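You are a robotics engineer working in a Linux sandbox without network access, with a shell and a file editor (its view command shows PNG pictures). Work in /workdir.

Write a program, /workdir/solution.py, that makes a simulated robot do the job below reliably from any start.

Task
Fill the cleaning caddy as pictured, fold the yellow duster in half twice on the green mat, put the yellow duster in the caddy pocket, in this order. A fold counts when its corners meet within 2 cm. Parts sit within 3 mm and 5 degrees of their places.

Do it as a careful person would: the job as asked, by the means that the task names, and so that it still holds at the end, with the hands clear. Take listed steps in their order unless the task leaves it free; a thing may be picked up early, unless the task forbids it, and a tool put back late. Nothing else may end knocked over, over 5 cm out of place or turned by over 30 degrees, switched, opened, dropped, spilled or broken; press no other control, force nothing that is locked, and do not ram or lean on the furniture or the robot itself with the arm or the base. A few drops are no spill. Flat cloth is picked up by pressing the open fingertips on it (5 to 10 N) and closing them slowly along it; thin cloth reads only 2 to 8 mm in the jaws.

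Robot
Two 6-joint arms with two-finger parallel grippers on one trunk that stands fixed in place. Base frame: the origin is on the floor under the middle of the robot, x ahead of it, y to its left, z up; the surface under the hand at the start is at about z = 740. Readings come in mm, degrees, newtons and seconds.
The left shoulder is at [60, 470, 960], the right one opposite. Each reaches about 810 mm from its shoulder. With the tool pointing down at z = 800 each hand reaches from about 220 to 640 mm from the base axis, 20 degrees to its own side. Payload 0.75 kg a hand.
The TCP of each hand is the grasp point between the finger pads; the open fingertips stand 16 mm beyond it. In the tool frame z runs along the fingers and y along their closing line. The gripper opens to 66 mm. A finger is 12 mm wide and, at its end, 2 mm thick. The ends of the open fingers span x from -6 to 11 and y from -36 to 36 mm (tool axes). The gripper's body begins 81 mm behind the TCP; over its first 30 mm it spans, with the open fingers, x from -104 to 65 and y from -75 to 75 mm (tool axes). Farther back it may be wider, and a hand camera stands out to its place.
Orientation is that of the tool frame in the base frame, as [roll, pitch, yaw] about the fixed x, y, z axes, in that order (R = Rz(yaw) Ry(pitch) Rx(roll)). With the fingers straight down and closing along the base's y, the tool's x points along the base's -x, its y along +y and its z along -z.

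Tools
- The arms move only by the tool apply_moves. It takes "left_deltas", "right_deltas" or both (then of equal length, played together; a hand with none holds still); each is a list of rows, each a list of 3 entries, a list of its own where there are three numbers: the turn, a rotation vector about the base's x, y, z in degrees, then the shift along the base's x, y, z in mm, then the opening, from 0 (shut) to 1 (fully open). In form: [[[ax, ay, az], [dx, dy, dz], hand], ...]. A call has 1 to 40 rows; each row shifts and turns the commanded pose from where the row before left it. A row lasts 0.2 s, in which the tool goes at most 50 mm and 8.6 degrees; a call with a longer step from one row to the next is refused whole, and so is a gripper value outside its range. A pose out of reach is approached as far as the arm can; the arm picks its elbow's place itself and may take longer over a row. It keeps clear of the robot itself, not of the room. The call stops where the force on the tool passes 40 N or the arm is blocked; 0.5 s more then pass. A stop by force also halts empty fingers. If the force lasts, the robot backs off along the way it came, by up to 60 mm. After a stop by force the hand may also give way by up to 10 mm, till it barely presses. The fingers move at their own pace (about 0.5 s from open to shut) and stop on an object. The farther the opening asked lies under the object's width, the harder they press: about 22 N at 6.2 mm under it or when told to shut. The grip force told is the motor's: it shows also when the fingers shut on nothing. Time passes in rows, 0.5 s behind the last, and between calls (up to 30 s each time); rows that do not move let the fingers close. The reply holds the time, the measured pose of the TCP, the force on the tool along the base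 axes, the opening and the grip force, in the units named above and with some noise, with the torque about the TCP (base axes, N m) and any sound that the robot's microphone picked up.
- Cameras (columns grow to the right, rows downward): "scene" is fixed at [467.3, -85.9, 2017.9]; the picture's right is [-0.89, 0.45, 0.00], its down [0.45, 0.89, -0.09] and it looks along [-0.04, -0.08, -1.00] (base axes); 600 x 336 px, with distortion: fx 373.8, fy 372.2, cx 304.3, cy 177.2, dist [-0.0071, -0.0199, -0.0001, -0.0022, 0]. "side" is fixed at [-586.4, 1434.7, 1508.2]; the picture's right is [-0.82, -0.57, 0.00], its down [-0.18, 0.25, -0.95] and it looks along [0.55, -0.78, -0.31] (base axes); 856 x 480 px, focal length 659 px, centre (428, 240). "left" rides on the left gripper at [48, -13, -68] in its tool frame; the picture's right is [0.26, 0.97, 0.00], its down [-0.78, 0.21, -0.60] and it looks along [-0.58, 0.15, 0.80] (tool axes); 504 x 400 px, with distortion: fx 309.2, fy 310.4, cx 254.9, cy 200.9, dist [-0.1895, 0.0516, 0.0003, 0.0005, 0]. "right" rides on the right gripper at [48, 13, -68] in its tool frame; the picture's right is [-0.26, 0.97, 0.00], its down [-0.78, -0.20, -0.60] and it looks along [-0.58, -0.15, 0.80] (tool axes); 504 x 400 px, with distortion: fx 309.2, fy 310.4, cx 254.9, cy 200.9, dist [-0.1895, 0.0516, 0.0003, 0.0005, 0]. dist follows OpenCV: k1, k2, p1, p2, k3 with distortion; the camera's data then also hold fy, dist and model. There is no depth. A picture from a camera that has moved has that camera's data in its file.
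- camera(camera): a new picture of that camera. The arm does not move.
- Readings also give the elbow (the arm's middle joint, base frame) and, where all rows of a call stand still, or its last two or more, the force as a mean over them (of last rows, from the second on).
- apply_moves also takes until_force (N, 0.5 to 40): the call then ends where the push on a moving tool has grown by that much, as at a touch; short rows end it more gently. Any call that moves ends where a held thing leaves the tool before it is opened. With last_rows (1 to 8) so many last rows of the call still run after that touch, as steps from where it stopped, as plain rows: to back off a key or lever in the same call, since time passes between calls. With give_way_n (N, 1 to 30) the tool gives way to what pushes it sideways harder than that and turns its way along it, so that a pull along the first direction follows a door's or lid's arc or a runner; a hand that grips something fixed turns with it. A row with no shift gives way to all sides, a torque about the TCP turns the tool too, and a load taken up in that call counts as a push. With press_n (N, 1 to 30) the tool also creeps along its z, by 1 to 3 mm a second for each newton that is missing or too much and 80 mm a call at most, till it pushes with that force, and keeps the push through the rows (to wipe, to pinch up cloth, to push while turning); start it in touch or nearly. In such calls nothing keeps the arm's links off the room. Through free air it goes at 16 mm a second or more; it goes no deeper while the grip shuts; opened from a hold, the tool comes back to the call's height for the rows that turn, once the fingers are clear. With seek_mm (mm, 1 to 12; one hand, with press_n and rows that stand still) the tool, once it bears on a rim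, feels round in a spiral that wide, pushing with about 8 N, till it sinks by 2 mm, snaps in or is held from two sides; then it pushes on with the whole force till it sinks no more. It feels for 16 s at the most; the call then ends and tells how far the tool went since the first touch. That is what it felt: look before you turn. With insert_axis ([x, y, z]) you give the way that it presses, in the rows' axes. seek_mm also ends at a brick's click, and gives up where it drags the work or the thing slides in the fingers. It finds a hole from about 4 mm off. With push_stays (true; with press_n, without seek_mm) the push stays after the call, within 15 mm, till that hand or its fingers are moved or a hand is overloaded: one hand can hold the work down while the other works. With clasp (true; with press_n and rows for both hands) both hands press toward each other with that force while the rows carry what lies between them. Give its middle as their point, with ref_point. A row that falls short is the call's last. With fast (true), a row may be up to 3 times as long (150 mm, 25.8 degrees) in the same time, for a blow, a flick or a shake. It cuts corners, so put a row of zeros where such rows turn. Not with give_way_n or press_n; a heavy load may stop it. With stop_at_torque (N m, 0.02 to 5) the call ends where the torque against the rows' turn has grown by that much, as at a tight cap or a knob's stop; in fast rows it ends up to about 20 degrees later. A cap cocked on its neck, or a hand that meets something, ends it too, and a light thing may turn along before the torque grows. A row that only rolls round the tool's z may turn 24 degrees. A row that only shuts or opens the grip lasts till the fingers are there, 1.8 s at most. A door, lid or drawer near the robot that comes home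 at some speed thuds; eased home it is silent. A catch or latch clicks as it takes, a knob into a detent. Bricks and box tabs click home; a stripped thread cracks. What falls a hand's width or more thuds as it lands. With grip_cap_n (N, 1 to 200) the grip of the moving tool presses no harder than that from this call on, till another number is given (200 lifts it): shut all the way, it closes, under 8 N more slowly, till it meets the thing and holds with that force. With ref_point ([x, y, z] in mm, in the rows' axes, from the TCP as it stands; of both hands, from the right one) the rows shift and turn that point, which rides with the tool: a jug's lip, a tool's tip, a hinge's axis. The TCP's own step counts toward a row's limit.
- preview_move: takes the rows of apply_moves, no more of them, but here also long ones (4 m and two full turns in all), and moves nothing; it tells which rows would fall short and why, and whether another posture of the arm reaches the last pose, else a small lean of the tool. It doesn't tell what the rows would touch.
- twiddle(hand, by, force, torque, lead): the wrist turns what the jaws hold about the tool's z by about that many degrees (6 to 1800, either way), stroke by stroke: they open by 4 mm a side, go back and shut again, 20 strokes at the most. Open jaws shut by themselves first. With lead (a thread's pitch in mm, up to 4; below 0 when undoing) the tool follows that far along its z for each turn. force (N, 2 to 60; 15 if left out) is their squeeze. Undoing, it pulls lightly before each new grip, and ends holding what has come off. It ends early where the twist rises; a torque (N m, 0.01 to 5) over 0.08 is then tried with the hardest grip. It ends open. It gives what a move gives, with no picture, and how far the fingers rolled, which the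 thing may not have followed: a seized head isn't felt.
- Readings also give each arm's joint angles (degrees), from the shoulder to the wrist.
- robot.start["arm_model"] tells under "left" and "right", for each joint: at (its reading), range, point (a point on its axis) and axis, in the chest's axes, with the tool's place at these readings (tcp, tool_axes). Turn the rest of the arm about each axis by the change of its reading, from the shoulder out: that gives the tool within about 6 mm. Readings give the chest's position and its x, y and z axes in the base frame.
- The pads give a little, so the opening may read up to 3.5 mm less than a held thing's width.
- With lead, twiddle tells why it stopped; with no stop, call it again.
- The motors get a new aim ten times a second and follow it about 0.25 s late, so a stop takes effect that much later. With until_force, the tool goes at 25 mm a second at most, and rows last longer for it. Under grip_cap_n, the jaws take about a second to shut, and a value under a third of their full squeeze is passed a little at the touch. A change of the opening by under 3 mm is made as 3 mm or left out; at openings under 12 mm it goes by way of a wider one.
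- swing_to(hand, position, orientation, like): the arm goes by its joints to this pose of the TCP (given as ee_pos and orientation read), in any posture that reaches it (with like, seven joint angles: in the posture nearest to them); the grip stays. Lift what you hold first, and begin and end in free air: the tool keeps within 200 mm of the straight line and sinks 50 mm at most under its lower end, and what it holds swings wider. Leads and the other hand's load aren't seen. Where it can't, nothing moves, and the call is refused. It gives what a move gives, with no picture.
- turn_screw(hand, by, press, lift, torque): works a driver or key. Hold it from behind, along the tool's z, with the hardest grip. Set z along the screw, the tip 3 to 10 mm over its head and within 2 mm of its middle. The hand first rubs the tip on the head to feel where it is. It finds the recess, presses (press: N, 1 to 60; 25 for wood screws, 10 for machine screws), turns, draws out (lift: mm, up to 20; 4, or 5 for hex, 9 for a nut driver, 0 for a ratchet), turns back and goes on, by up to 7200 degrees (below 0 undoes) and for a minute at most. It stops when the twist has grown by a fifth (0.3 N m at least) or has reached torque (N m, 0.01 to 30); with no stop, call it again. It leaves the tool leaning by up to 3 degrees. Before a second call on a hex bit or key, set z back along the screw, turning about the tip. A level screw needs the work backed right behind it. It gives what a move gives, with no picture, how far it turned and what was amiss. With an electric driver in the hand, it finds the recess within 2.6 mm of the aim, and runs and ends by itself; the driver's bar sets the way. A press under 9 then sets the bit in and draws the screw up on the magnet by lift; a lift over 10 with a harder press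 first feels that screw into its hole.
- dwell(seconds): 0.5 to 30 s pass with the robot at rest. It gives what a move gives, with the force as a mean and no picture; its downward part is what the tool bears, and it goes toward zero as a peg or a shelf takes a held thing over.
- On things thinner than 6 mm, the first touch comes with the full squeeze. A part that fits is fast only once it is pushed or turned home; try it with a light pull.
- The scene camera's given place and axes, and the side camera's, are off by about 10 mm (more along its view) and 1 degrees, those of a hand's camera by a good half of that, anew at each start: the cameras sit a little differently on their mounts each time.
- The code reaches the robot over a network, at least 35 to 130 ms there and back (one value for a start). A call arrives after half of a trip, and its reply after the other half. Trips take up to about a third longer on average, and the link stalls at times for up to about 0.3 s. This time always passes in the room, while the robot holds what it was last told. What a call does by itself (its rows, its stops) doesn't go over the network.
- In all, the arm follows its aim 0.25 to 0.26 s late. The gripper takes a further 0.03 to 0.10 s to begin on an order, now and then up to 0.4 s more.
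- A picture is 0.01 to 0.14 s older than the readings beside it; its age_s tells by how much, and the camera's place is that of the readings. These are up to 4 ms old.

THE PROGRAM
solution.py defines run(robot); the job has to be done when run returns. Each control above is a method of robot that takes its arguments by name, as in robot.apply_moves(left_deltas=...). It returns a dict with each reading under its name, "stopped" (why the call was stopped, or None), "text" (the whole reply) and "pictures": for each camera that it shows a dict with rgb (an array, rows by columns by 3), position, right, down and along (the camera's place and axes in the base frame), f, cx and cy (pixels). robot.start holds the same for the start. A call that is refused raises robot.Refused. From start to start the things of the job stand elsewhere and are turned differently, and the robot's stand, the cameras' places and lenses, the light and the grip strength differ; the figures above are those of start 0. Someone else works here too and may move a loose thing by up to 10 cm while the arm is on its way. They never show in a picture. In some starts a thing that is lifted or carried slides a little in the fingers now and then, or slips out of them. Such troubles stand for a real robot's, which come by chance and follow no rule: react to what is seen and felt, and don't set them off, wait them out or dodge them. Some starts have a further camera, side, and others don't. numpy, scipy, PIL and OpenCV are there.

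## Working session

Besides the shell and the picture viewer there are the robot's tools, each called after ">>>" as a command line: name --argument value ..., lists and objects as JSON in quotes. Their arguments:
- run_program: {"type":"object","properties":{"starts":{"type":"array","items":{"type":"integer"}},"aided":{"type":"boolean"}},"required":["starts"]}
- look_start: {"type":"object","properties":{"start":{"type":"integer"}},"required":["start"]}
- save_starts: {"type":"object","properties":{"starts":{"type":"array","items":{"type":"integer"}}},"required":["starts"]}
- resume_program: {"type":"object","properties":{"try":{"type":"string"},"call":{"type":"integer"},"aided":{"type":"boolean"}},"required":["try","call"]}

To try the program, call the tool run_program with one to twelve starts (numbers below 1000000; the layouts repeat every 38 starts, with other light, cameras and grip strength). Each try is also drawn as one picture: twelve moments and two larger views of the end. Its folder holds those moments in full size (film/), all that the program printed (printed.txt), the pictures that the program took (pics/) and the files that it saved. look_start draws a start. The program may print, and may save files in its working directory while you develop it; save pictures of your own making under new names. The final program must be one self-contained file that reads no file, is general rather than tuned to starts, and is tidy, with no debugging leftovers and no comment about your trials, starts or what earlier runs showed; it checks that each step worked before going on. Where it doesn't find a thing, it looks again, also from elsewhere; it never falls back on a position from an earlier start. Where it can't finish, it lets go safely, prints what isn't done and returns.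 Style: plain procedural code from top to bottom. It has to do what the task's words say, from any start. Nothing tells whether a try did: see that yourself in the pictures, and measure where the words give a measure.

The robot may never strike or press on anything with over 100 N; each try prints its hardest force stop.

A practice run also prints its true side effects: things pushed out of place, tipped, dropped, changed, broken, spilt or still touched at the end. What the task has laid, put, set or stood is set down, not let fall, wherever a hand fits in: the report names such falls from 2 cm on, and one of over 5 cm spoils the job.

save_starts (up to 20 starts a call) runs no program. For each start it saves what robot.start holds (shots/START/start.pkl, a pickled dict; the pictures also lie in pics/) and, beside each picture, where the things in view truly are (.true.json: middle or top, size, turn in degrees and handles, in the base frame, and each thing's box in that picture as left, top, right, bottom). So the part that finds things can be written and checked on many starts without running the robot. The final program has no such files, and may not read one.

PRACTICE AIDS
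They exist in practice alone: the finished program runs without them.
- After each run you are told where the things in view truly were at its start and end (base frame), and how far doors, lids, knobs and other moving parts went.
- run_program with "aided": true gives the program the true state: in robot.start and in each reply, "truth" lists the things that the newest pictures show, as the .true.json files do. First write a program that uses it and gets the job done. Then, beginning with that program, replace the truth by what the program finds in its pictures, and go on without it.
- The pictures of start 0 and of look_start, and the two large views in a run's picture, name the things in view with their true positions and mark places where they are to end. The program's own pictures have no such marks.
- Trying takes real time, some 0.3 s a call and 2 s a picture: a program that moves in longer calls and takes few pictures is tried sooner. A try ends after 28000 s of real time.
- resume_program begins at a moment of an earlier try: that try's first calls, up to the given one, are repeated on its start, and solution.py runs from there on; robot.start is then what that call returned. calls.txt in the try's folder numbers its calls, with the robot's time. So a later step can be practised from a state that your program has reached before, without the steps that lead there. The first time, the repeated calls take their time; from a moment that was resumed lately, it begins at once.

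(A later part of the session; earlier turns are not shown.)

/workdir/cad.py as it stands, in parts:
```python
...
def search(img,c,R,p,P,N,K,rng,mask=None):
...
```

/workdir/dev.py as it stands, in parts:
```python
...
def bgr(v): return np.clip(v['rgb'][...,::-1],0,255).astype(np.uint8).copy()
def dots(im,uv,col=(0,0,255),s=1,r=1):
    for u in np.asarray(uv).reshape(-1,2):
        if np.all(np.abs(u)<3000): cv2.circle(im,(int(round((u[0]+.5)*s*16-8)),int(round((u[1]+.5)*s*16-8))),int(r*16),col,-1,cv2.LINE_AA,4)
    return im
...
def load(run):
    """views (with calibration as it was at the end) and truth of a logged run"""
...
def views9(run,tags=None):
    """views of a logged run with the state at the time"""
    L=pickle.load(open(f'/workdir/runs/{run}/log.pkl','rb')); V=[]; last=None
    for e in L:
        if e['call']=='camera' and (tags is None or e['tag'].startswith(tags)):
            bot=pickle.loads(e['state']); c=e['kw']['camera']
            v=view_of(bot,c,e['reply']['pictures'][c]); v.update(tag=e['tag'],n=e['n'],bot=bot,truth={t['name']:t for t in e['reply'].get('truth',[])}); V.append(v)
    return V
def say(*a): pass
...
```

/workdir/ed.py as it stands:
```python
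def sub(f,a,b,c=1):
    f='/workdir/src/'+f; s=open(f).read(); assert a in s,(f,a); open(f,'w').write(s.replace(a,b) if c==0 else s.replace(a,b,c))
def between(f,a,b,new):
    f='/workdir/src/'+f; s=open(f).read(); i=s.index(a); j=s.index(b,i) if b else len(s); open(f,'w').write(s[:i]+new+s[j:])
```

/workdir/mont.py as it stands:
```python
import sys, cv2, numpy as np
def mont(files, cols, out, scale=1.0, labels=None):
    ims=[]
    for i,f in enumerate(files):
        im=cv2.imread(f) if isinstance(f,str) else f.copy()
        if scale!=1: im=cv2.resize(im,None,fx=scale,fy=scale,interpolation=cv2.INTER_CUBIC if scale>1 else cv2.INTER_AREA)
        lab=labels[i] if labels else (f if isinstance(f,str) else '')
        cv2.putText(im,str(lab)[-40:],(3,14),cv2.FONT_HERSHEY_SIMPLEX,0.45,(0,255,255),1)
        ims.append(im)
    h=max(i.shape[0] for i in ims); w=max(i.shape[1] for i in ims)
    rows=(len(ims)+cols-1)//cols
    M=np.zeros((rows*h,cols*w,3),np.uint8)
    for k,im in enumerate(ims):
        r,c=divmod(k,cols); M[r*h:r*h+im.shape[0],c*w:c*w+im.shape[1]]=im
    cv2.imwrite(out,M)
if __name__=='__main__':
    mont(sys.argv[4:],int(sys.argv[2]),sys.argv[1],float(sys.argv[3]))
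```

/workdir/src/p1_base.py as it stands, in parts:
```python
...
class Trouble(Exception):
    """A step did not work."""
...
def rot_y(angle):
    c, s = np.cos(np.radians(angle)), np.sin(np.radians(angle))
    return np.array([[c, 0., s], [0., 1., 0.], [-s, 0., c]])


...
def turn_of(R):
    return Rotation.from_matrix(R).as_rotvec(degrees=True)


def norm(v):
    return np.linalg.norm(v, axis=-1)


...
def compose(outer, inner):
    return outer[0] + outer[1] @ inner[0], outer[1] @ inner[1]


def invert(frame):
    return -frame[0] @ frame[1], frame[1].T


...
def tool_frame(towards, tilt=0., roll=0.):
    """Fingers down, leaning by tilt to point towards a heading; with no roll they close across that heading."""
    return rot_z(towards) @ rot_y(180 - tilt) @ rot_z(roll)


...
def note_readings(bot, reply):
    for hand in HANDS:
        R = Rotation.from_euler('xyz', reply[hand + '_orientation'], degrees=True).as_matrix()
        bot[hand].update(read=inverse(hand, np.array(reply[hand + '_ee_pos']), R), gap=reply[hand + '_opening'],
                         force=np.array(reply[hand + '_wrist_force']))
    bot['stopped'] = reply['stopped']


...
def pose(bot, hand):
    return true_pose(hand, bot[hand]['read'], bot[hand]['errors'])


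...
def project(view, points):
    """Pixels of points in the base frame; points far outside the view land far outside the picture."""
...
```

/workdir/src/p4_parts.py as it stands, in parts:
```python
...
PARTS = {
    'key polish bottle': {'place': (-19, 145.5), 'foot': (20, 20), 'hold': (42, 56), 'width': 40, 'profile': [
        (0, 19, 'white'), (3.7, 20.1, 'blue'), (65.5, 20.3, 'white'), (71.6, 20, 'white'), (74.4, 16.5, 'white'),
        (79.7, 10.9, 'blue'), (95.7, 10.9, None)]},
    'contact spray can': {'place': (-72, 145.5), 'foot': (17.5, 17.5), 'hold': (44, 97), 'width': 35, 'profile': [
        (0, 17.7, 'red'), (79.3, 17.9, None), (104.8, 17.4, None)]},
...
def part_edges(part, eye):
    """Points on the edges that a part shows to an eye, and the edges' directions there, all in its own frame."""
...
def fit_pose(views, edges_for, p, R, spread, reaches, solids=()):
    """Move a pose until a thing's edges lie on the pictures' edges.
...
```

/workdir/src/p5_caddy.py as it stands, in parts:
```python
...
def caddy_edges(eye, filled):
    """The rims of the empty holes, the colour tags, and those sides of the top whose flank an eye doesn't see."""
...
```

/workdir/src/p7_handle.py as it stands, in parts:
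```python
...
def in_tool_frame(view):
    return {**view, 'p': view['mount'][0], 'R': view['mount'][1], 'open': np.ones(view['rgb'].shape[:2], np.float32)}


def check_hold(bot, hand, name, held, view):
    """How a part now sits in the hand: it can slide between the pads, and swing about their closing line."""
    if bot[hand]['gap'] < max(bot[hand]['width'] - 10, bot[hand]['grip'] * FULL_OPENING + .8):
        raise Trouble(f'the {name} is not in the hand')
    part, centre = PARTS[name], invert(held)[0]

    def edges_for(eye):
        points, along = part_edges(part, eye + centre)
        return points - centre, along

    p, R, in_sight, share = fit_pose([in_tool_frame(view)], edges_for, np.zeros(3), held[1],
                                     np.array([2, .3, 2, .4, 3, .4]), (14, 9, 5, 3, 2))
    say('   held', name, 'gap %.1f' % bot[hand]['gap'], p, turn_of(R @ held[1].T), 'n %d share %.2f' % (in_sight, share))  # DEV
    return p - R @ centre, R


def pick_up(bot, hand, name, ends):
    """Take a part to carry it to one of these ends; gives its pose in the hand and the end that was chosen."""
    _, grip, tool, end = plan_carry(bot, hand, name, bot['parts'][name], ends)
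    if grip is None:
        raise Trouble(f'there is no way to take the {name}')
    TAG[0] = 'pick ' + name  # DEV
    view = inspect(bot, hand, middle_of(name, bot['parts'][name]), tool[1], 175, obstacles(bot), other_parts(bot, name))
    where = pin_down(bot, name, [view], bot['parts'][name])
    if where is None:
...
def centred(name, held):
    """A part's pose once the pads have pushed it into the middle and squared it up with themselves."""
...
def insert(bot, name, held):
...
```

```bash
cd /workdir; f() { grep -E "==|IN |STUCK|BAD|trial|TROUBLE|END" runs/$1/say.txt | sed 's/\[[0-9]* [0-9]*s\] *//; s/  */ /g; s/\[ /[/g' | tr '\n' '|' | sed 's/trial straight|/S /g; s/trial tilted|/T /g' | tr '|' '\n' | cut -c1-135; }; f 012_start21 | head -44; echo; f 012_start2 | sed -n '1,8p;26,42p'
```

```text
== key polish bottle
T IN miss [0. -0.] [-2.5 -0.2 -3.1] [-2. 0. -1.8 3.4] [-0.4 0.1 -2.3 1.3] [-0.4 -0.4 -2.6 -3.9]
T STUCK miss [0.9 -1.8] [1.3 0.9 -3.1] [1. -0.5 1.2 -2.2] [1.9 -0.8 5.6 5.5]
S IN miss [-0. -0.] [-0.7 -1.4 -2.1] [-0.5 -0.4 -2.1 0.5] [-0.2 -0.3 -0.4 1.4] [-0.5 -0.1 -1.3 1.4]
T IN miss [-0. -0.] [-0.1 -0.3 0.2] [-0.8 0.1 -2.4 1.3] [-1.5 -0. -1.7 -0.3] [-0.5 0.4 -2.4 -3.9]
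T IN miss [-0. 2.] [0.8 0.6 0.1] [0.5 -0.2 0.3 1.8] [-0.4 -0.6 -2.2 1.5] [0.1 -0. -2.9 -4.7]
S IN miss [0. 0.] [1.8 0.9 -1.1] [-0.3 0.5 -1.4 1.9] [-0.1 0.5 -2.2 2.2] [-0.3 0.6 -2.1 1.9]
T IN miss [0. 0.] [0.3 -0.3 -3.8] [-0.5 1.3 -1.7 2. ] [-1.6 0.8 -2.1 0.4] [-0.1 1.1 -2.7 -4.5]
END [746.0, 842.0] TRUTH [-2.7 0.3] tilt 0 [490.0, -427.0, 753.0]
== contact spray can
BAD CADDY
T IN miss [-0. 0.] [0.7 -0.1 0. ] [1. -0.5 -1.2 1.9] [0.3 0.2 -1.5 0.1] [1. -0.6 -2.3 -4.1]
BAD CADDY
T IN miss [-1.8 -0.9] [0.2 0.3 -0.4] [0.4 -0.9 -0.2 1.5] [-0.1 0.7 -0.9 1. ] [1.2 -0.4 -1.5 -4.3]
BAD CADDY
S IN miss [-0. -0.] [0.1 0.5 -0.7] [-0.2 0.3 0.1 2.2] [0.3 -0.1 1.1 1.9] [-0.2 0.2 0.2 2. ]
BAD CADDY
T IN miss [-0. 0.] [0.8 -0.8 0.4] [0.6 -0.7 0.2 1.5] [-0.7 0.6 -2.1 0.2] [1.6 -0.5 -2.7 -4.6]
BAD CADDY
T IN miss [1.8 0.8] [-0.3 -1. -1.2] [0.8 0. -1.9 1.7] [0.1 0.7 -2.4 1.1] [1. 0.5 -2.5 -4.9]
BAD CADDY
S IN miss [0. 0.] [-2.8 0.3 -3.2] [-0.1 0.2 -2.1 1.3] [0.6 0.1 -0.3 2.7] [0.3 0.5 -0.4 2.1]
BAD CADDY
T IN miss [0. 0.] [0.7 -0.4 -0.8] [0.9 1.4 -0.7 1.3] [-0.8 1. -2.5 0.5] [0.7 0.6 -2.6 -4. ]
END [746.0, 851.0] TRUTH [-2.1 0.1] tilt 0 [490.0, -427.0, 753.0]
== key brush
T IN miss [0. 0.] [-0.2 -0. -0.1] [-0.3 0.9 -1.2 2. ] [1.3 -0.3 -0.5 -2.6] [-0.4 1.1 -2. 0. ]
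T IN miss [0.3 -2. ] [-0.6 0.2 -0.6] [-0.7 1.8 -4. 1.5] [1.5 1.7 -1.6 -2.9] [-0.5 1.5 -1.6 -0.1]
S IN miss [0. -0.] [0.5 -0.3 0.5] [0.2 0. -1.1 2.1] [-1.2 1.4 -1.2 -0.4] [0.2 0.8 0. 2.2]
T IN miss [-0. -0.] [0.2 -0.2 -0.3] [1.3 0.5 0.2 2.3] [1.4 0.4 -0.5 -3.2] [-0. 0.2 -2.7 -0.1]
T IN miss [0.6 1.9] [2. 0.3 2.8] [-0.9 -0.2 -4.4 1.1] [-1.1 -0.4 -2. -0.5] [1. -0.5 -2.1 -3.1]
S IN miss [-0. -0.] [-0.5 -1.1 -0.6] [1.2 -0.3 1. 2.2] [0.9 0.5 0.8 3.5] [0.8 0.2 0.5 2.8]
T IN miss [0. 0.] [0.1 0.2 0.4] [0.5 0.2 1.8 -1.8] [-1. 0.8 -1.9 0.5] [0.6 1.2 -0.7 -2.5]
END [746.0, 838.0] TRUTH [-2.8 0.6] tilt 0 [490.0, -427.0, 753.0]
== swab tube
T STUCK miss [-0. -0.] [0.2 0.6 -0.1] [0.2 0.2 -2. 2.1] [2.1 -0.9 0.8 -0.6] [2.9 0.8 8.4 7.9]
T IN miss [-1.2 -1.6] [-0.3 -1. -0.6] [-0.4 0.4 -1.5 1.2] [1. -0.4 2.1 -1.4] [0.7 1.7 -2.3 1.1]
S IN miss [-0. -0.] [-0.2 0.3 -1. ] [0.1 0.4 -2.7 0.2] [0.6 1. 0.9 -1.6] [0.4 0.8 -0.7 2.3]
T IN miss [-0. -0.] [0.4 -0.5 -0. ] [-1.1 0.5 -3.1 2.8] [2.1 -0.9 1. -2. ] [-0.1 0.6 -1. -0.1]
T IN miss [-0.7 -1.9] [0.9 -0.2 0.3] [0.7 0.1 -1.2 4.3] [0.7 0.8 0.2 2. ] [1.1 1.7 -2.2 -3.5]
S STUCK miss [-0. -0.] [1.8 0.4 3.4] [0.9 0.7 0.1 2.9] [0.8 0.7 2.5 -0.6] [3. 0.1 8.3 10.5]
T IN miss [0. 0.] [-0.5 -0.3 -0.2] [-3.2 0.4 -3.9 1.7] [0.8 -0. -1.5 -3.5] [-0.4 0.6 -1.7 -0.2]
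END [746.0, 831.0] TRUTH [-1.9 0.2] tilt 0 [489.0, -427.0, 753.0]
== fader grease pot

== key polish bottle
T IN miss [0. -0.] [0.4 0.5 0.2] [1.4 -0.5 -0.4 1.9] [0.9 -0.3 -1. 1.6] [0.8 -0.4 -0.3 0.7]
T STUCK miss [-0.4 2. ] [-0.9 -0.7 -0.6] [3.4 -0.3 0.3 1.6] [3. -1.1 2.6 16.3] [5.1 -0.1 6.7 24.5]
S IN miss [0. -0.] [0.3 -0.4 -0.1] [1.6 0.1 -1.6 0.9] [0.4 -0.4 -1.3 1.4] [1. -0.5 -1.3 2.1]
T IN miss [0. 0.] [-1.9 0.7 0.2] [1.2 -0.7 -0.5 1.6] [1.2 -0.9 -1.7 2.6] [0.5 0.2 -1.7 1.4]
T IN miss [-1.8 -0.8] [0.4 0.1 0.1] [1.2 -1. -0.4 2.6] [1.5 -0. -1.1 1.9] [1.2 0.6 -1.6 0.4]
S IN miss [0. -0.] [-0.6 1.5 -0.4] [0.7 -0.2 -1.3 2.5] [1.1 -0.8 -1. 0.5] [0.4 -0.4 -0.7 1.4]
T IN miss [0. 0.] [-0.2 -0.3 -0.7] [0.7 0.5 -1.2 1.5] [0.3 -0.1 -1.8 3.1] [0.5 0.1 -1. 0. ]
T IN miss [0. 0.] [0.3 -0.3 -0.6] [0.6 -0.4 -1.3 2. ] [-0.3 1.3 -1. 3.3] [0.2 1.4 -0.6 -3. ]
END [746.0, 838.0] TRUTH [-0.7 -1.4] tilt 0 [477.0, -413.0, 753.0]
== swab tube
T IN miss [0. -0.] [-1.1 0.3 -0.6] [0.2 1.6 -1.5 3.3] [0.7 2.1 -0. 7.8] [2.3 -8.3 1.9 19.7]
T IN miss [-0.1 -2. ] [1.7 1.2 -1.4] [0.5 0.1 -1.3 2.9] [-1.3 1.3 -1.7 1.2] [1.2 0.5 2.6 11.7]
S STUCK miss [-0. -0.] [-0.7 0.2 -0.4] [0.1 0.5 -1.5 2.3] [0.6 0.4 0.8 11.4] [2.5 -0.5 4.7 29.8]
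T STUCK miss [-0. -0.] [-0.1 1.4 -0.8] [0.7 1. -1.8 2.7] [0.1 0.8 -0.9 4.2] [2.6 -5.1 4.6 26.3]
T STUCK miss [1.5 1.3] [-0.1 0. -0.1] [0.9 -0.4 -1.2 4.8] [1.3 0.6 0.5 11.3] [2.3 -3. 6.3 30.9]
S STUCK miss [0. 0.] [-0.4 0.2 -0.7] [0.7 -0.5 -1.5 7.7] [2. -0.4 1.9 20.6] [3.3 -1. 6.4 33.5]
T STUCK miss [0. 0.] [-1.2 -0.7 0. ] [1.2 -0.8 -0.6 3.2] [2.1 1.4 0.2 5.3] [3.3 -3.9 5.7 27.4]
T STUCK miss [0. 0.] [-0.2 -0.1 -0.2] [1.2 -0.4 -0.6 2.7] [0.7 0.9 -0.4 4. ] [3.1 -2.6 5.7 26.8]
T STUCK miss [0. 0.] [-0.5 0.5 0.8] [0.5 -0.3 -0.8 3.9] [0.8 1. -0.3 3.2] [3.2 -2.2 6.1 25.1]
T STUCK miss [0. 0.] [-0.5 -0.2 -0.5] [-0.2 -0.1 -1.6 1.7] [1.3 -0.5 -0.8 6.8] [2.7 -3.6 5.9 27. ]
T STUCK miss [0. 0.] [-0.9 -0.8 -0.2] [-0.7 -0.4 -1. 2.5] [1.2 1.4 -0.2 6.4] [3.4 -3.5 5.7 26.4]
T STUCK miss [0. 0.] [0.3 0.2 0.1] [0.8 -0.7 -0.4 3.3] [1.5 0.3 -0.6 4.4] [3. -2.7 5.5 26.1]
TROUBLE the swab tube does not go into its hole
```

```bash
cd /workdir; grep -E "==|STUCK|BAD|TROUBLE|END|MOVED|grip|set " runs/012_start33/say.txt | sed 's/  */ /g; s/\[ /[/g' | cut -c1-150 | head -44; grep -E "grip right swab|held swab" runs/012_start2/say.txt | cut -c1-120 | head -5; grep -E "blower" runs/012_start21/say.txt | cut -c1-150; cat > t_v.py <<'E'
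from dev import *
ims=[];lab=[]
for run,tag,i in (('012_start2','insert swab',3),('012_start31','insert swab',3),('012_start21','insert contact',1)):
    v=views9(run,(tag,))[i]; im=bgr(v); c=v['bot']['caddy']
    pts,_=caddy_edges((v['p']-c[0])@c[1],v['bot']['filled']); dots(im,project(v,c[0]+pts@c[1].T),(0,255,255),1,1); ims.append(im); lab.append(run)
mont(ims,3,'v/a.png',1,lab)
E
python t_v.py
```

```text
[64 127s] == key polish bottle
[72 170s] grip right key polish bottle tilt 41 [1.9 0. 57.6] off [2.2 0.8 6.5] None
[100 212s] STUCK miss [0. 0.] [-1.4 -1.1 -0.2] [2. 1. -0.2 1. ] [1.7 0.8 1.2 4.8] [-0.7 -4.1 3.5 11.8]
[136 257s] END [759.0, 813.0] TRUTH [13.9 27.3] tilt 90 [515.0, -527.0, 753.0]
[136 257s] == contact spray can
[141 274s] grip left contact spray can tilt 51 [1.6 0. 98.9] off [-0.2 0. -1.4] None
[147 286s] set contact spray can [350. 0.1 742. ] off [0.4 0. 0.7] [-1.5 3.9 6.1] None
[154 309s] grip right contact spray can tilt 0 [2.5 0. 70.5] off [0.8 -0.1 -0.4] None
[159 322s] !! MOVED key polish bottle [355.0, -547.0, 786.0] [376.0, -553.0, 786.0] 90 during apply_moves insert contact spray can
[162 326s] !! MOVED key polish bottle [376.0, -551.0, 786.0] [378.0, -547.0, 786.0] 90 during apply_moves insert contact spray can
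[211 394s] !! MOVED key polish bottle [380.0, -544.0, 786.0] [407.0, -505.0, 787.0] 77 during apply_moves insert contact spray can
[213 398s] END [-6.0, 41.0] TRUTH [511.3 -51.8] tilt 90 [515.0, -527.0, 753.0]
[213 398s] == key brush
[220 413s] grip left key brush tilt 10 [2.5 0. 76.4] off [0.2 -0.4 0.2] None
[226 424s] set key brush [350. -11.9 742. ] off [1.2 -1. 0.6] [-0.6 1.3 5.4] None
[233 446s] grip right key brush tilt 0 [2.5 0. 76. ] off [-0.9 -1.1 0.3] None
[296 536s] END [746.0, 838.0] TRUTH [-1. 0.2] tilt 0 [516.0, -527.0, 753.0]
[296 536s] == swab tube
[300 555s] grip left swab tube tilt 31 [2.2 0. 60.2] off [0.5 0.3 0. ] None
[306 567s] set swab tube [350. -107.9 742. ] off [0.6 0.4 1. ] [-3.5 7.9 7.9] None
[314 588s] grip right swab tube tilt 1 [2.5 0. 59. ] off [-0.2 0. -0.6] None
[318 592s] !! MOVED key polish bottle [407.0, -506.0, 787.0] [412.0, -509.0, 794.0] 117 during apply_moves insert swab tube
[323 603s] !! MOVED key polish bottle [412.0, -511.0, 794.0] [419.0, -521.0, 786.0] 90 during apply_moves insert swab tube
[327 610s] BAD CADDY
[335 622s] BAD CADDY
[351 643s] BAD CADDY
[359 654s] BAD CADDY
[375 675s] !! MOVED key polish bottle [419.0, -521.0, 786.0] [425.0, -522.0, 785.0] 91 during apply_moves insert swab tube
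[375 675s] !! MOVED key brush [387.0, -422.0, 793.0] [385.0, -427.0, 792.0] 0 during apply_moves insert swab tube
[377 680s] END [764.0, 798.0] TRUTH [4.5 11.1] tilt 90 [516.0, -527.0, 753.0]
[377 680s] == fader grease pot
[382 698s] grip left fader grease pot tilt 41 [1.9 0. 44.6] off [0.8 0.4 -0.3] None
[387 706s] TROUBLE stopped in row 7 (left hand): the held thing left the tool; the commanded pose is now the measured one
[318 604s]    held swab tube gap 28.2 [-0.5  0.4 -1.4] [-0.1  1.1  0.1] n 107 share 0.71
[328 627s]    grip right swab tube tilt 0 [ 2.5  0.  59. ] off [ 1.1  0.4 -0.2] None
[333 637s]    held swab tube gap 28.6 [ 1.  -0.4 -1.6] [-1.   2.8 -0. ] n 106 share 0.52
[341 648s]    held swab tube gap 28.6 [ 1.9 -0.   2. ] [-0.4  0.2  0. ] n 105 share 0.34
[349 658s]    held swab tube gap 28.6 [ 3.6 -0.2 -2. ] [-0.1 -2.3 -0. ] n 105 share 0.33
[64 148s]    pin dust blower [612.1 195.3 740.7] n 391 share 0.94 score 0.67 TRUTH [ 0.8 -0. ] tilt 0
[523 915s] == dust blower
[525 928s]    pin dust blower [611.9 195.4 740.4] n 100 share 0.98 score 0.64 TRUTH [0.6 0. ] tilt 0
[529 934s]    grip left dust blower tilt 20 [ 2.3  0.  42.9] off [ 0.2 -0.7 -0.8] None
[534 943s] TROUBLE the dust blower is not in the hand
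```

View /workdir/v/a.png

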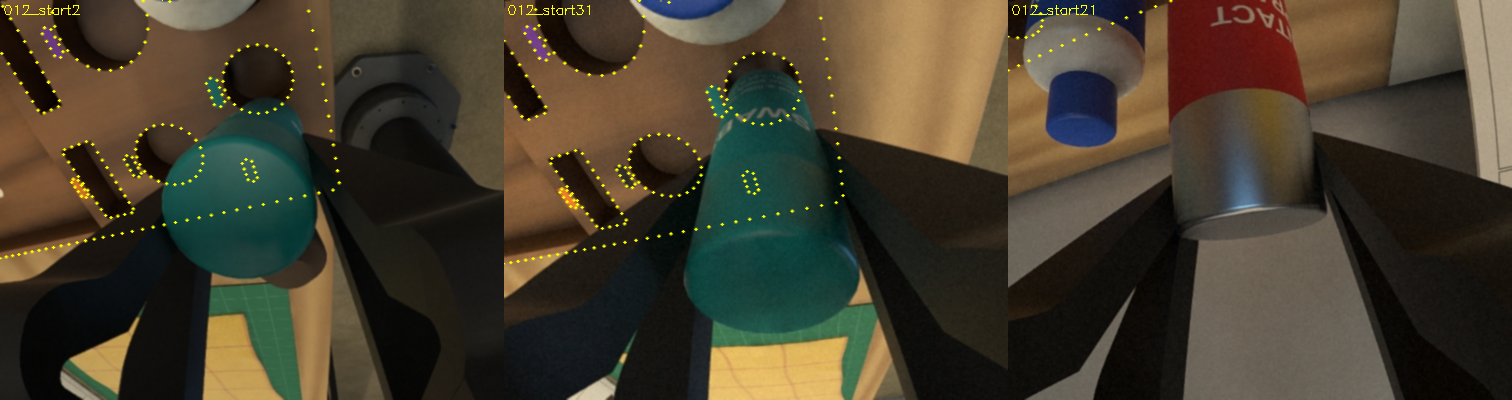

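```bash
cd /workdir; cat > t_tr.py <<'E'
import re,sys,collections
S=collections.defaultdict(list)
for run in sys.argv[1:]:
    sh=0
    for l in open(f'runs/{run}/say.txt'):
        if '==' in l: name=l.split()[-2][:6]; ok=True; first=True
        if ' held ' in l:
            sh=float(l.split()[-1])
            if first: print(run,l.strip()[12:120]) if 'right' in last and sh<.75 else 0
        if ' grip ' in l: last=l; first=True
        if 'trial' in l: kind=l.split()[-1]; first=False
        if 'IN ' in l or 'STUCK' in l:
            a=[[float(x) for x in g.split()] for g in re.findall(r'\[([^\]]*)\]',l)[1:]]
            miss=(a[0][0]**2+a[0][1]**2)**.5>1
            good='IN ' in l and a[-1][3]<8
            S[kind,miss,sh>.7].append(good)
for k in sorted(S): print(k,sum(S[k]),len(S[k]))
E
python t_tr.py 012_start{2,21,31,33}; python - <<'E'
from dev import *
L=pickle.load(open('runs/012_start21/log.pkl','rb'))
for e in L[-8:-2]:
    r=e['reply']; print(e['call'],[round(x[2]*66,1) for x in e['kw'].get('left_deltas',[])][-3:],r.get('left_opening'),r.get('left_grip_force'))
L=pickle.load(open('runs/012_start33/log.pkl','rb'))
for e in L[-7:]:
    r=e['reply']; t={t['name']:t for t in r.get('truth',[])}.get('fader grease pot'); print(e['call'],len(e['kw'].get('left_deltas',[])),r.get('left_opening'),r.get('left_grip_force'),r.get('left_ee_pos'),t and (t['centre'],t['tilt']))
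E
```

```text
012_start2   held swab tube gap 28.6 [ 1.  -0.4 -1.6] [-1.   2.8 -0. ] n 106 share 0.52
012_start21   held key brush gap 21.8 [ 0.   0.8 -0.4] [-0.6  0.   0.2] n 114 share 0.73
012_start33   held contact spray can gap 33.8 [-0.7 -0.1 -0.3] [ 0.6 -2.   0. ] n 138 share 0.29
apply_moves [62.0] 61.9 0.0
apply_moves [55.3, 48.7, 42.0] 42.4 1.0
apply_moves [39.0, 36.0] 36.1 5.3
apply_moves [36.0, 36.0, 36.0] 36.1 5.3
apply_moves [36.0, 36.0, 36.0] 36.1 5.2
camera [] None None
apply_moves 3 41.8 2.7 [752.4, 320.2, 782.0] ([749.0, 331.0, 763.0], 0)
apply_moves 2 41.0 21.8 [752.5, 320.2, 782.3] ([750.0, 331.0, 763.0], 0)
apply_moves 7 41.0 21.8 [751.0, 320.4, 806.9] ([748.0, 331.0, 788.0], 1)
apply_moves 28 0.0 16.6 [719.4, 266.0, 865.7] ([718.0, 283.0, 762.0], 90)
swing_to 0 0.0 16.9 [719.2, 266.0, 865.6] ([718.0, 283.0, 762.0], 90)
camera 0 None None None ([718.0, 283.0, 762.0], 90)
camera 0 None None None ([718.0, 283.0, 762.0], 90)Traceback (most recent call last):
  File "/workdir/t_tr.py", line 8, in <module>
    sh=float(l.split()[-1])
ValueError: could not convert string to float: 'one'
```

```bash
cd /workdir; sed -i "s/if ' held ' in l:/if '  held ' in l:/" t_tr.py; python t_tr.py 012_start{2,21,31,33} | tail -9; cat > t_v.py <<'E'
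from dev import *
ims=[];lab=[]
for run,name,i,z in (('012_start2','swab tube',0,59),('012_start31','swab tube',0,59),('012_start33','contact spray can',0,70.5)):
    v=views9(run,('insert '+name,))[i]; im=bgr(v); im=np.uint8(255*(im/255)**.7); bot=v['bot']; R=tool_frame(0,0)
    held=invert((np.array([2.5,0,z]),R)); h2=check_hold(bot,'right',name,held,v); tv=in_tool_frame(v)
    for h,c in ((held,(0,255,255)),(h2,(0,0,255))):
        pts,_=part_edges(PARTS[name],(tv['p']-h[0])@h[1]); dots(im,project(tv,h[0]+pts@h[1].T),c,1,1)
    ims.append(im[:,100:400]); lab.append(run); print(v['truth'][name]['tilt'],v['truth'][name]['centre'],pose(bot,'right')[0],turn_of(pose(bot,'right')[1]@tool_frame(0).T))
mont(ims,3,'v/a.png',1.5,lab)
E
python t_v.py
```

```text
012_start2   held swab tube gap 28.6 [ 1.  -0.4 -1.6] [-1.   2.8 -0. ] n 106 share 0.52
012_start21   held key brush gap 21.8 [ 0.   0.8 -0.4] [-0.6  0.   0.2] n 114 share 0.73
012_start33   held contact spray can gap 33.8 [-0.7 -0.1 -0.3] [ 0.6 -2.   0. ] n 138 share 0.29
('straight', False, False) 8 12
('straight', False, True) 21 24
('tilted', False, False) 9 24
('tilted', False, True) 37 40
('tilted', True, False) 11 14
('tilted', True, True) 18 22
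2 [328.0, -400.0, 821.0] [ 321.41 -394.56  839.88] [ 0.06 -0.63 97.43]
1 [365.0, -446.0, 820.0] [ 366.38 -445.7   834.43] [ 0.04  0.27 95.95]
21 [361.0, -573.0, 839.0] [ 352.1  -580.24  848.23] [  0.05  -0.58 -85.77]
```

View /workdir/v/a.png

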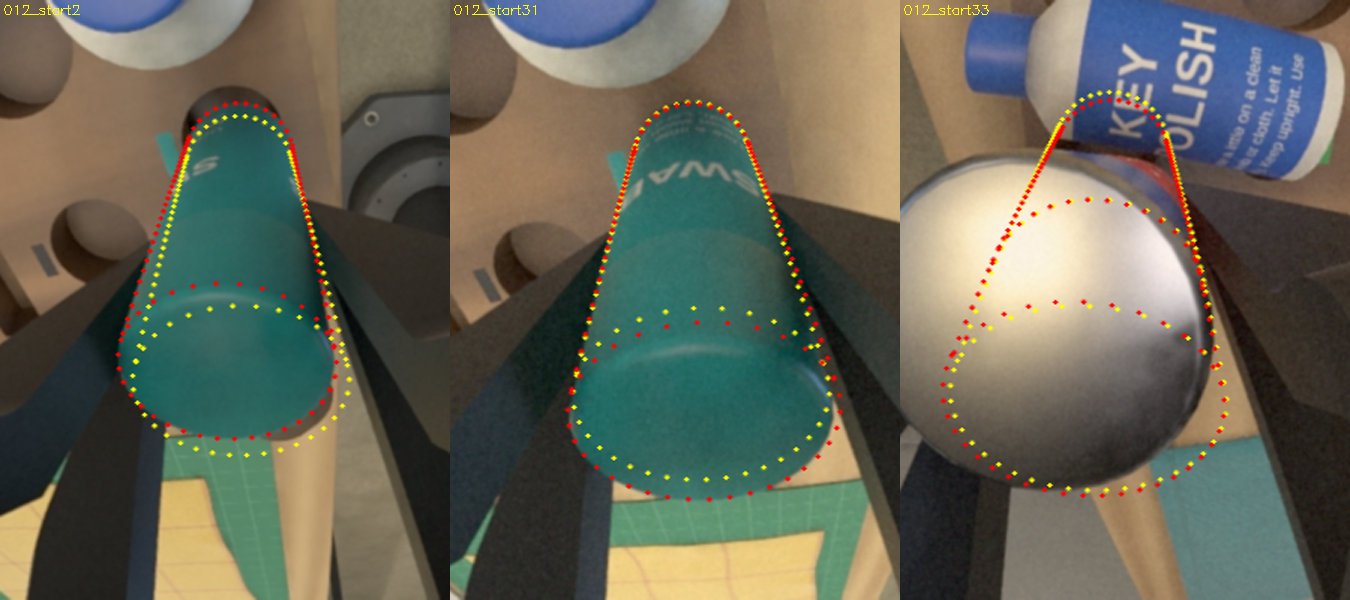

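```bash
cd /workdir; cat > t_hold.py <<'E'
from dev import *
import re,os,time
if not os.path.exists('v/holds.pkl'):
    H=[]
    for s in (2,21,31,33):
        run=f'012_start{s}'; G={}
        for l in open(f'runs/{run}/say.txt'):
            m=re.search(r'grip (\w+) (.*) tilt (\d+) \[([^\]]*)\]',l)
            if m: G[m[1],m[2]]=(int(m[3]),np.array(m[4].split(),float))
        for v in views9(run,('insert','set')):
            name=v['tag'].split(' ',1)[1]; hand=v['camera']
            if name in v['bot']['parts'] or name not in v['truth']: continue
            t,p=G[hand,name]; v['held']=centred(name,invert((p,tool_frame(0,round(t/2)*2 if t>5 else 0)))); v['name']=name; v['run']=run; v['rgb']=v['rgb'].astype(np.float16); H.append(v)
    pickle.dump(H,open('v/holds.pkl','wb'))
H=pickle.load(open('v/holds.pkl','rb')); G={}
for v in H: v['rgb']=v['rgb'].astype(np.float32); G.setdefault((v['run'],v['name'],v['camera']),[]).append(v)
t0=time.time()
for k,vs in G.items():
    out=[]
    for v in vs:
        h,sh=fit_hold(k[1],[v],v['held']); tp=pose(v['bot'],k[2]); w=compose(tp,h)
        out.append(np.r_[h[0]-v['held'][0],np.degrees(np.arccos(w[1][2,2]))-v['truth'][k[1]]['tilt'],sh])
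    out=np.array(out); m=np.median(out,0)
    print(k[0][9:],k[1].split()[-2],k[2][0],len(vs),'foot',np.round(m[:3],1),'dev',np.round(np.sort(norm(out[:,:2]-m[:2]))[-2:],1),'tilterr %.1f'%np.abs(out[:,3]).max(),'share %.2f %.2f'%(out[:,4].min(),m[4]))
print((time.time()-t0)/len(H))
E
cat > /tmp/ed3.py <<'E'
import sys; sys.path.insert(0,'/workdir')
from ed import *
between('p7_handle.py',"def check_hold","def pick_up",'''def fit_hold(name, views, held):
    """A part's pose in the hand and how well pictures bear it out: it can slide between the pads and swing about them."""
    part, centre, views = PARTS[name], invert(held)[0], [in_tool_frame(view) for view in views]

    def edges_for(eye):
        points, along = part_edges(part, eye + centre)
        return points - centre, along

    best = (0, held)
    guesses = [(0, 0), (0, -5), (0, 5)] + [(slide, swing) for slide in (0, -6, 6, -13) for swing in (0, -10, 10, -20, 20, -32, 32)]
    for count, (slide, swing) in enumerate(guesses):
        R = rot_y(swing) @ held[1]
        p, R, _, share = fit_pose(views, edges_for, R[:, 2] * slide, R, np.array([3, 2, 3, 1, 4, 1]), (16, 11, 7, 4, 2))
        best = max(best, (share - .02 * (count > 0), (p - R @ centre, R)), key=lambda fit: fit[0])
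        if best[0] > (.85 if count < 2 else .7):
            break
    return best[1], best[0]


def check_hold(bot, hand, name, held, view):
    if bot[hand]['gap'] < bot[hand]['width'] - 10 or bot[hand]['squeeze'] < 2:
        raise Trouble(f'the {name} is not in the hand')
    new, share = fit_hold(name, [view], held)
    say('   held', name, 'gap %.1f' % bot[hand]['gap'], new[0] - held[0], turn_of(new[1] @ held[1].T), 'share %.2f' % share)  # DEV
    return new


''')
sub('p1_base.py',"force=np.array(reply[hand + '_wrist_force']))","squeeze=reply[hand + '_grip_force'], force=np.array(reply[hand + '_wrist_force']))")
E
python /tmp/ed3.py; python t_hold.py | head -40
```

```text
Traceback (most recent call last):
  File "/workdir/t_hold.py", line 13, in <module>
    t,p=G[hand,name]; v['held']=centred(name,invert((p,tool_frame(0,round(t/2)*2 if t>5 else 0)))); v['name']=name; v['run']=run; v['rgb']=v['rgb'].astype(np.float16); H.append(v)
        ~^^^^^^^^^^^
KeyError: ('right', 'dust blower')
```

```bash
cd /workdir; sed -i "s/or name not in v\['truth'\]: continue/or name not in v['truth'] or (hand,name) not in G: continue/" t_hold.py; python t_hold.py | head -40
```

```text
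2 polish l 1 foot [-0.5  0.5 -3.1] dev [0.] tilterr 0.9 share 0.90 0.90
2 polish r 7 foot [ 3.2  0.9 -0.1] dev [1. 1.] tilterr 0.9 share 0.77 0.82
2 spray l 1 foot [ 6.8  1.6 -1.8] dev [0.] tilterr 0.6 share 0.80 0.80
2 spray r 7 foot [2.4 0.3 0.6] dev [1.8 2.5] tilterr 0.6 share 0.74 0.77
2 key l 1 foot [-0.8  0.8 -3.3] dev [0.] tilterr 0.3 share 0.85 0.85
2 key r 7 foot [ 4.6 -0.1 -3. ] dev [2.5 2.5] tilterr 0.6 share 0.80 0.89
2 swab l 2 foot [-6.9  0.1  4.5] dev [3.4 3.4] tilterr 2.7 share 0.30 0.53
2 swab r 14 foot [-22.6  -1.5  -6.9] dev [14.4 25.8] tilterr 5.8 share 0.72 0.90
21 polish l 1 foot [ 3.9 -0.3 -0. ] dev [0.] tilterr 0.6 share 0.73 0.73
21 polish r 7 foot [-0.6  1.3 -3.4] dev [0.1 0.1] tilterr 0.8 share 0.84 0.86
21 spray r 7 foot [-0.   2.4  1.1] dev [1.5 2.7] tilterr 0.4 share 0.79 0.82
21 key l 1 foot [ 3.8  0.7 -0.8] dev [0.] tilterr 0.1 share 0.82 0.82
21 key r 7 foot [1.8 1.8 0.6] dev [2.1 3.6] tilterr 0.6 share 0.75 0.79
21 swab r 7 foot [-1.   0.8 -1.2] dev [0.4 0.4] tilterr 0.7 share 0.69 0.74
21 grease l 1 foot [ 1.6 -0.2 -1.1] dev [0.] tilterr 0.7 share 0.84 0.84
21 grease r 7 foot [1.6 0.9 0.7] dev [0.2 0.4] tilterr 1.3 share 0.70 0.78
21 cleaner l 1 foot [-1.9 -0.3 -3.6] dev [0.] tilterr 0.6 share 0.83 0.83
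21 cleaner r 7 foot [1.9 1.4 0.5] dev [0.1 0.2] tilterr 1.3 share 0.80 0.83
21 dust l 2 foot [ 4.1  2.1 10. ] dev [0.2 0.2] tilterr 5.2 share 0.49 0.52
31 polish l 1 foot [-0.7  0.3 -1.8] dev [0.] tilterr 0.6 share 0.88 0.88
31 polish r 7 foot [ 0.8  0.5 -1.5] dev [0.1 0.1] tilterr 1.0 share 0.85 0.86
31 spray l 1 foot [-1.7 -1.8 -3.2] dev [0.] tilterr 0.2 share 0.79 0.79
31 spray r 7 foot [ 0.2  0.8 -2.3] dev [0.2 0.3] tilterr 0.7 share 0.79 0.82
31 key l 1 foot [-0.6  0.1 -1.3] dev [0.] tilterr 0.7 share 0.89 0.89
31 key r 7 foot [-0.7  0.8 -4.8] dev [2.8 2.9] tilterr 1.0 share 0.75 0.84
31 swab l 2 foot [-0.3  0.3 -1.3] dev [1.6 1.6] tilterr 8.3 share 0.39 0.62
31 swab r 14 foot [-4.6  0.4 -4. ] dev [8.1 8.1] tilterr 2.0 share 0.59 0.86
33 polish r 7 foot [ 22.5  -0.4 -22.6] dev [ 5.8 13.2] tilterr 1.6 share 0.88 0.91
33 spray l 1 foot [-1.4  0.6 -2.1] dev [0.] tilterr 1.2 share 0.77 0.77
33 spray r 7 foot [-22.7  -0.1   0.2] dev [4.5 4.5] tilterr 0.9 share 0.64 0.73
33 key l 1 foot [ 0.5  0.3 -1.2] dev [0.] tilterr 0.1 share 0.88 0.88
33 key r 7 foot [ 2.3  0.4 -1.5] dev [2.2 2.5] tilterr 0.6 share 0.73 0.81
33 swab l 1 foot [-3.5 -0.1 -6.1] dev [0.] tilterr 0.1 share 0.69 0.69
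33 swab r 7 foot [-29.6   0.4  -2.3] dev [ 6.8 34.7] tilterr 7.3 share 0.56 0.69
33 grease l 1 foot [-9.8 -1.4 -2. ] dev [0.] tilterr 79.5 share 0.29 0.29
0.21268961876630782
```

```bash
cd /workdir; cat > t_v.py <<'E'
from dev import *
H=pickle.load(open('v/holds.pkl','rb')); ims=[]
v=[v for v in H if v['name']=='dust blower'][0]; v['rgb']=v['rgb'].astype(np.float32); name='dust blower'
im=np.uint8(255*(bgr(v)/255)**.55); h2,sh=fit_hold(name,[v],v['held']); tv=in_tool_frame(v); ims.append(im.copy()[:,100:400])
for h,c in ((v['held'],(0,255,255)),(h2,(0,0,255))):
    pts,_=part_edges(PARTS[name],(tv['p']-h[0])@h[1]); dots(im,project(tv,h[0]+pts@h[1].T),c,1,1)
ims.append(im[:,100:400]); print(v['gap'])
v=views9('011_start3',('set dust',))[0]; ims.append(np.uint8(255*(bgr(v)/255)**.55)[:,100:400])
mont(ims,3,'v/a.png',1.5,['']*3)
E
python t_v.py
```

```text
36.1
```

View /workdir/v/a.png

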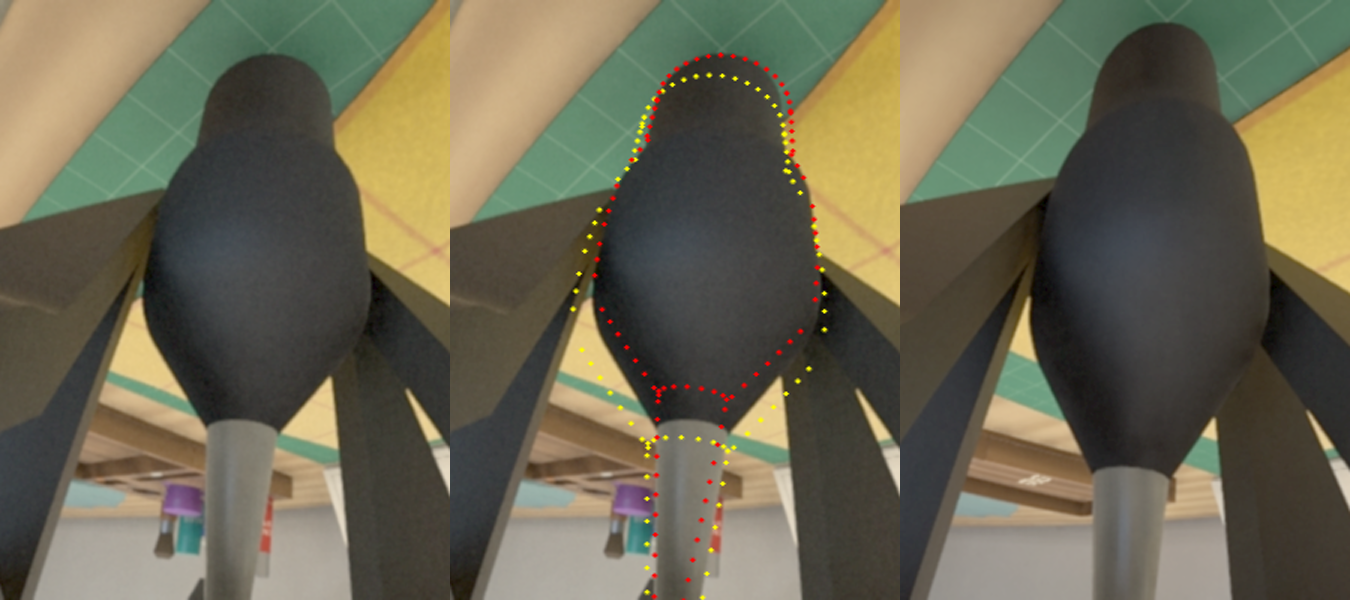

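```bash
cd /workdir; cat > t_v.py <<'E'
from dev import *
L=pickle.load(open('runs/011_start2/log.pkl','rb'))
for e in L:
    if 210<=e['n']<=215 and e['call']=='apply_moves':
        r=e['reply']; t={t['name']:t for t in r.get('truth',[])}.get('fader grease pot')
        print(e['n'],r['left_ee_pos'],r['left_orientation'],r['left_joint angles'],'aim',np.round(e['bot']['left']['aim'],1),r['left_wrist_force'],r['right_ee_pos'],t and t['centre'])
E
python t_v.py | cut -c1-260
```

```text
210 [618.1, 326.0, 811.0] [-176.2, 23.3, 171.0] [13.9, 40.5, 0.0, 80.7, 3.1, 35.4, 1.9] aim [14.  37.9 80.4  3.2 35.4  2.3] [3.0, -1.4, -4.5] [332.0, -412.0, 889.5] [613.0, 324.0, 782.0]
211 [404.9, -57.4, 810.6] [-176.1, 22.3, 125.4] [55.7, 51.9, 0.0, 58.2, 4.7, 47.7, -2.2] aim [55.9 51.3 57.9  4.7 47.6 -1.8] [1.1, -0.2, 2.5] [332.2, -412.0, 889.8] [403.0, -51.0, 766.0]
213 [413.3, -67.0, 809.9] [-176.4, 25.6, 125.6] [55.8, 52.8, 0.0, 57.4, 4.3, 44.2, -1.9] aim [55.9 53.8 57.8  4.4 45.2 -1.9] [4.1, -5.6, 13.1] [332.2, -412.0, 889.8] [411.0, -61.0, 766.0]
214 [406.4, -57.9, 785.5] [-176.5, 22.6, 125.6] [55.8, 54.3, 0.0, 58.7, 4.3, 44.5, -1.9] aim [55.9 53.8 57.8  4.4 45.2 -1.9] [0.5, -2.0, 1.8] [332.2, -412.0, 889.9] [412.0, -64.0, 766.0]
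215 [406.0, -56.0, 840.1] [-176.7, 22.2, 125.4] [55.8, 49.3, 0.0, 57.2, 3.6, 51.3, -1.3] aim [55.9 46.9 55.9  4.  51.8 -1.4] [2.6, -1.5, -4.4] [332.2, -412.0, 890.0] [412.0, -64.0, 766.0]
```

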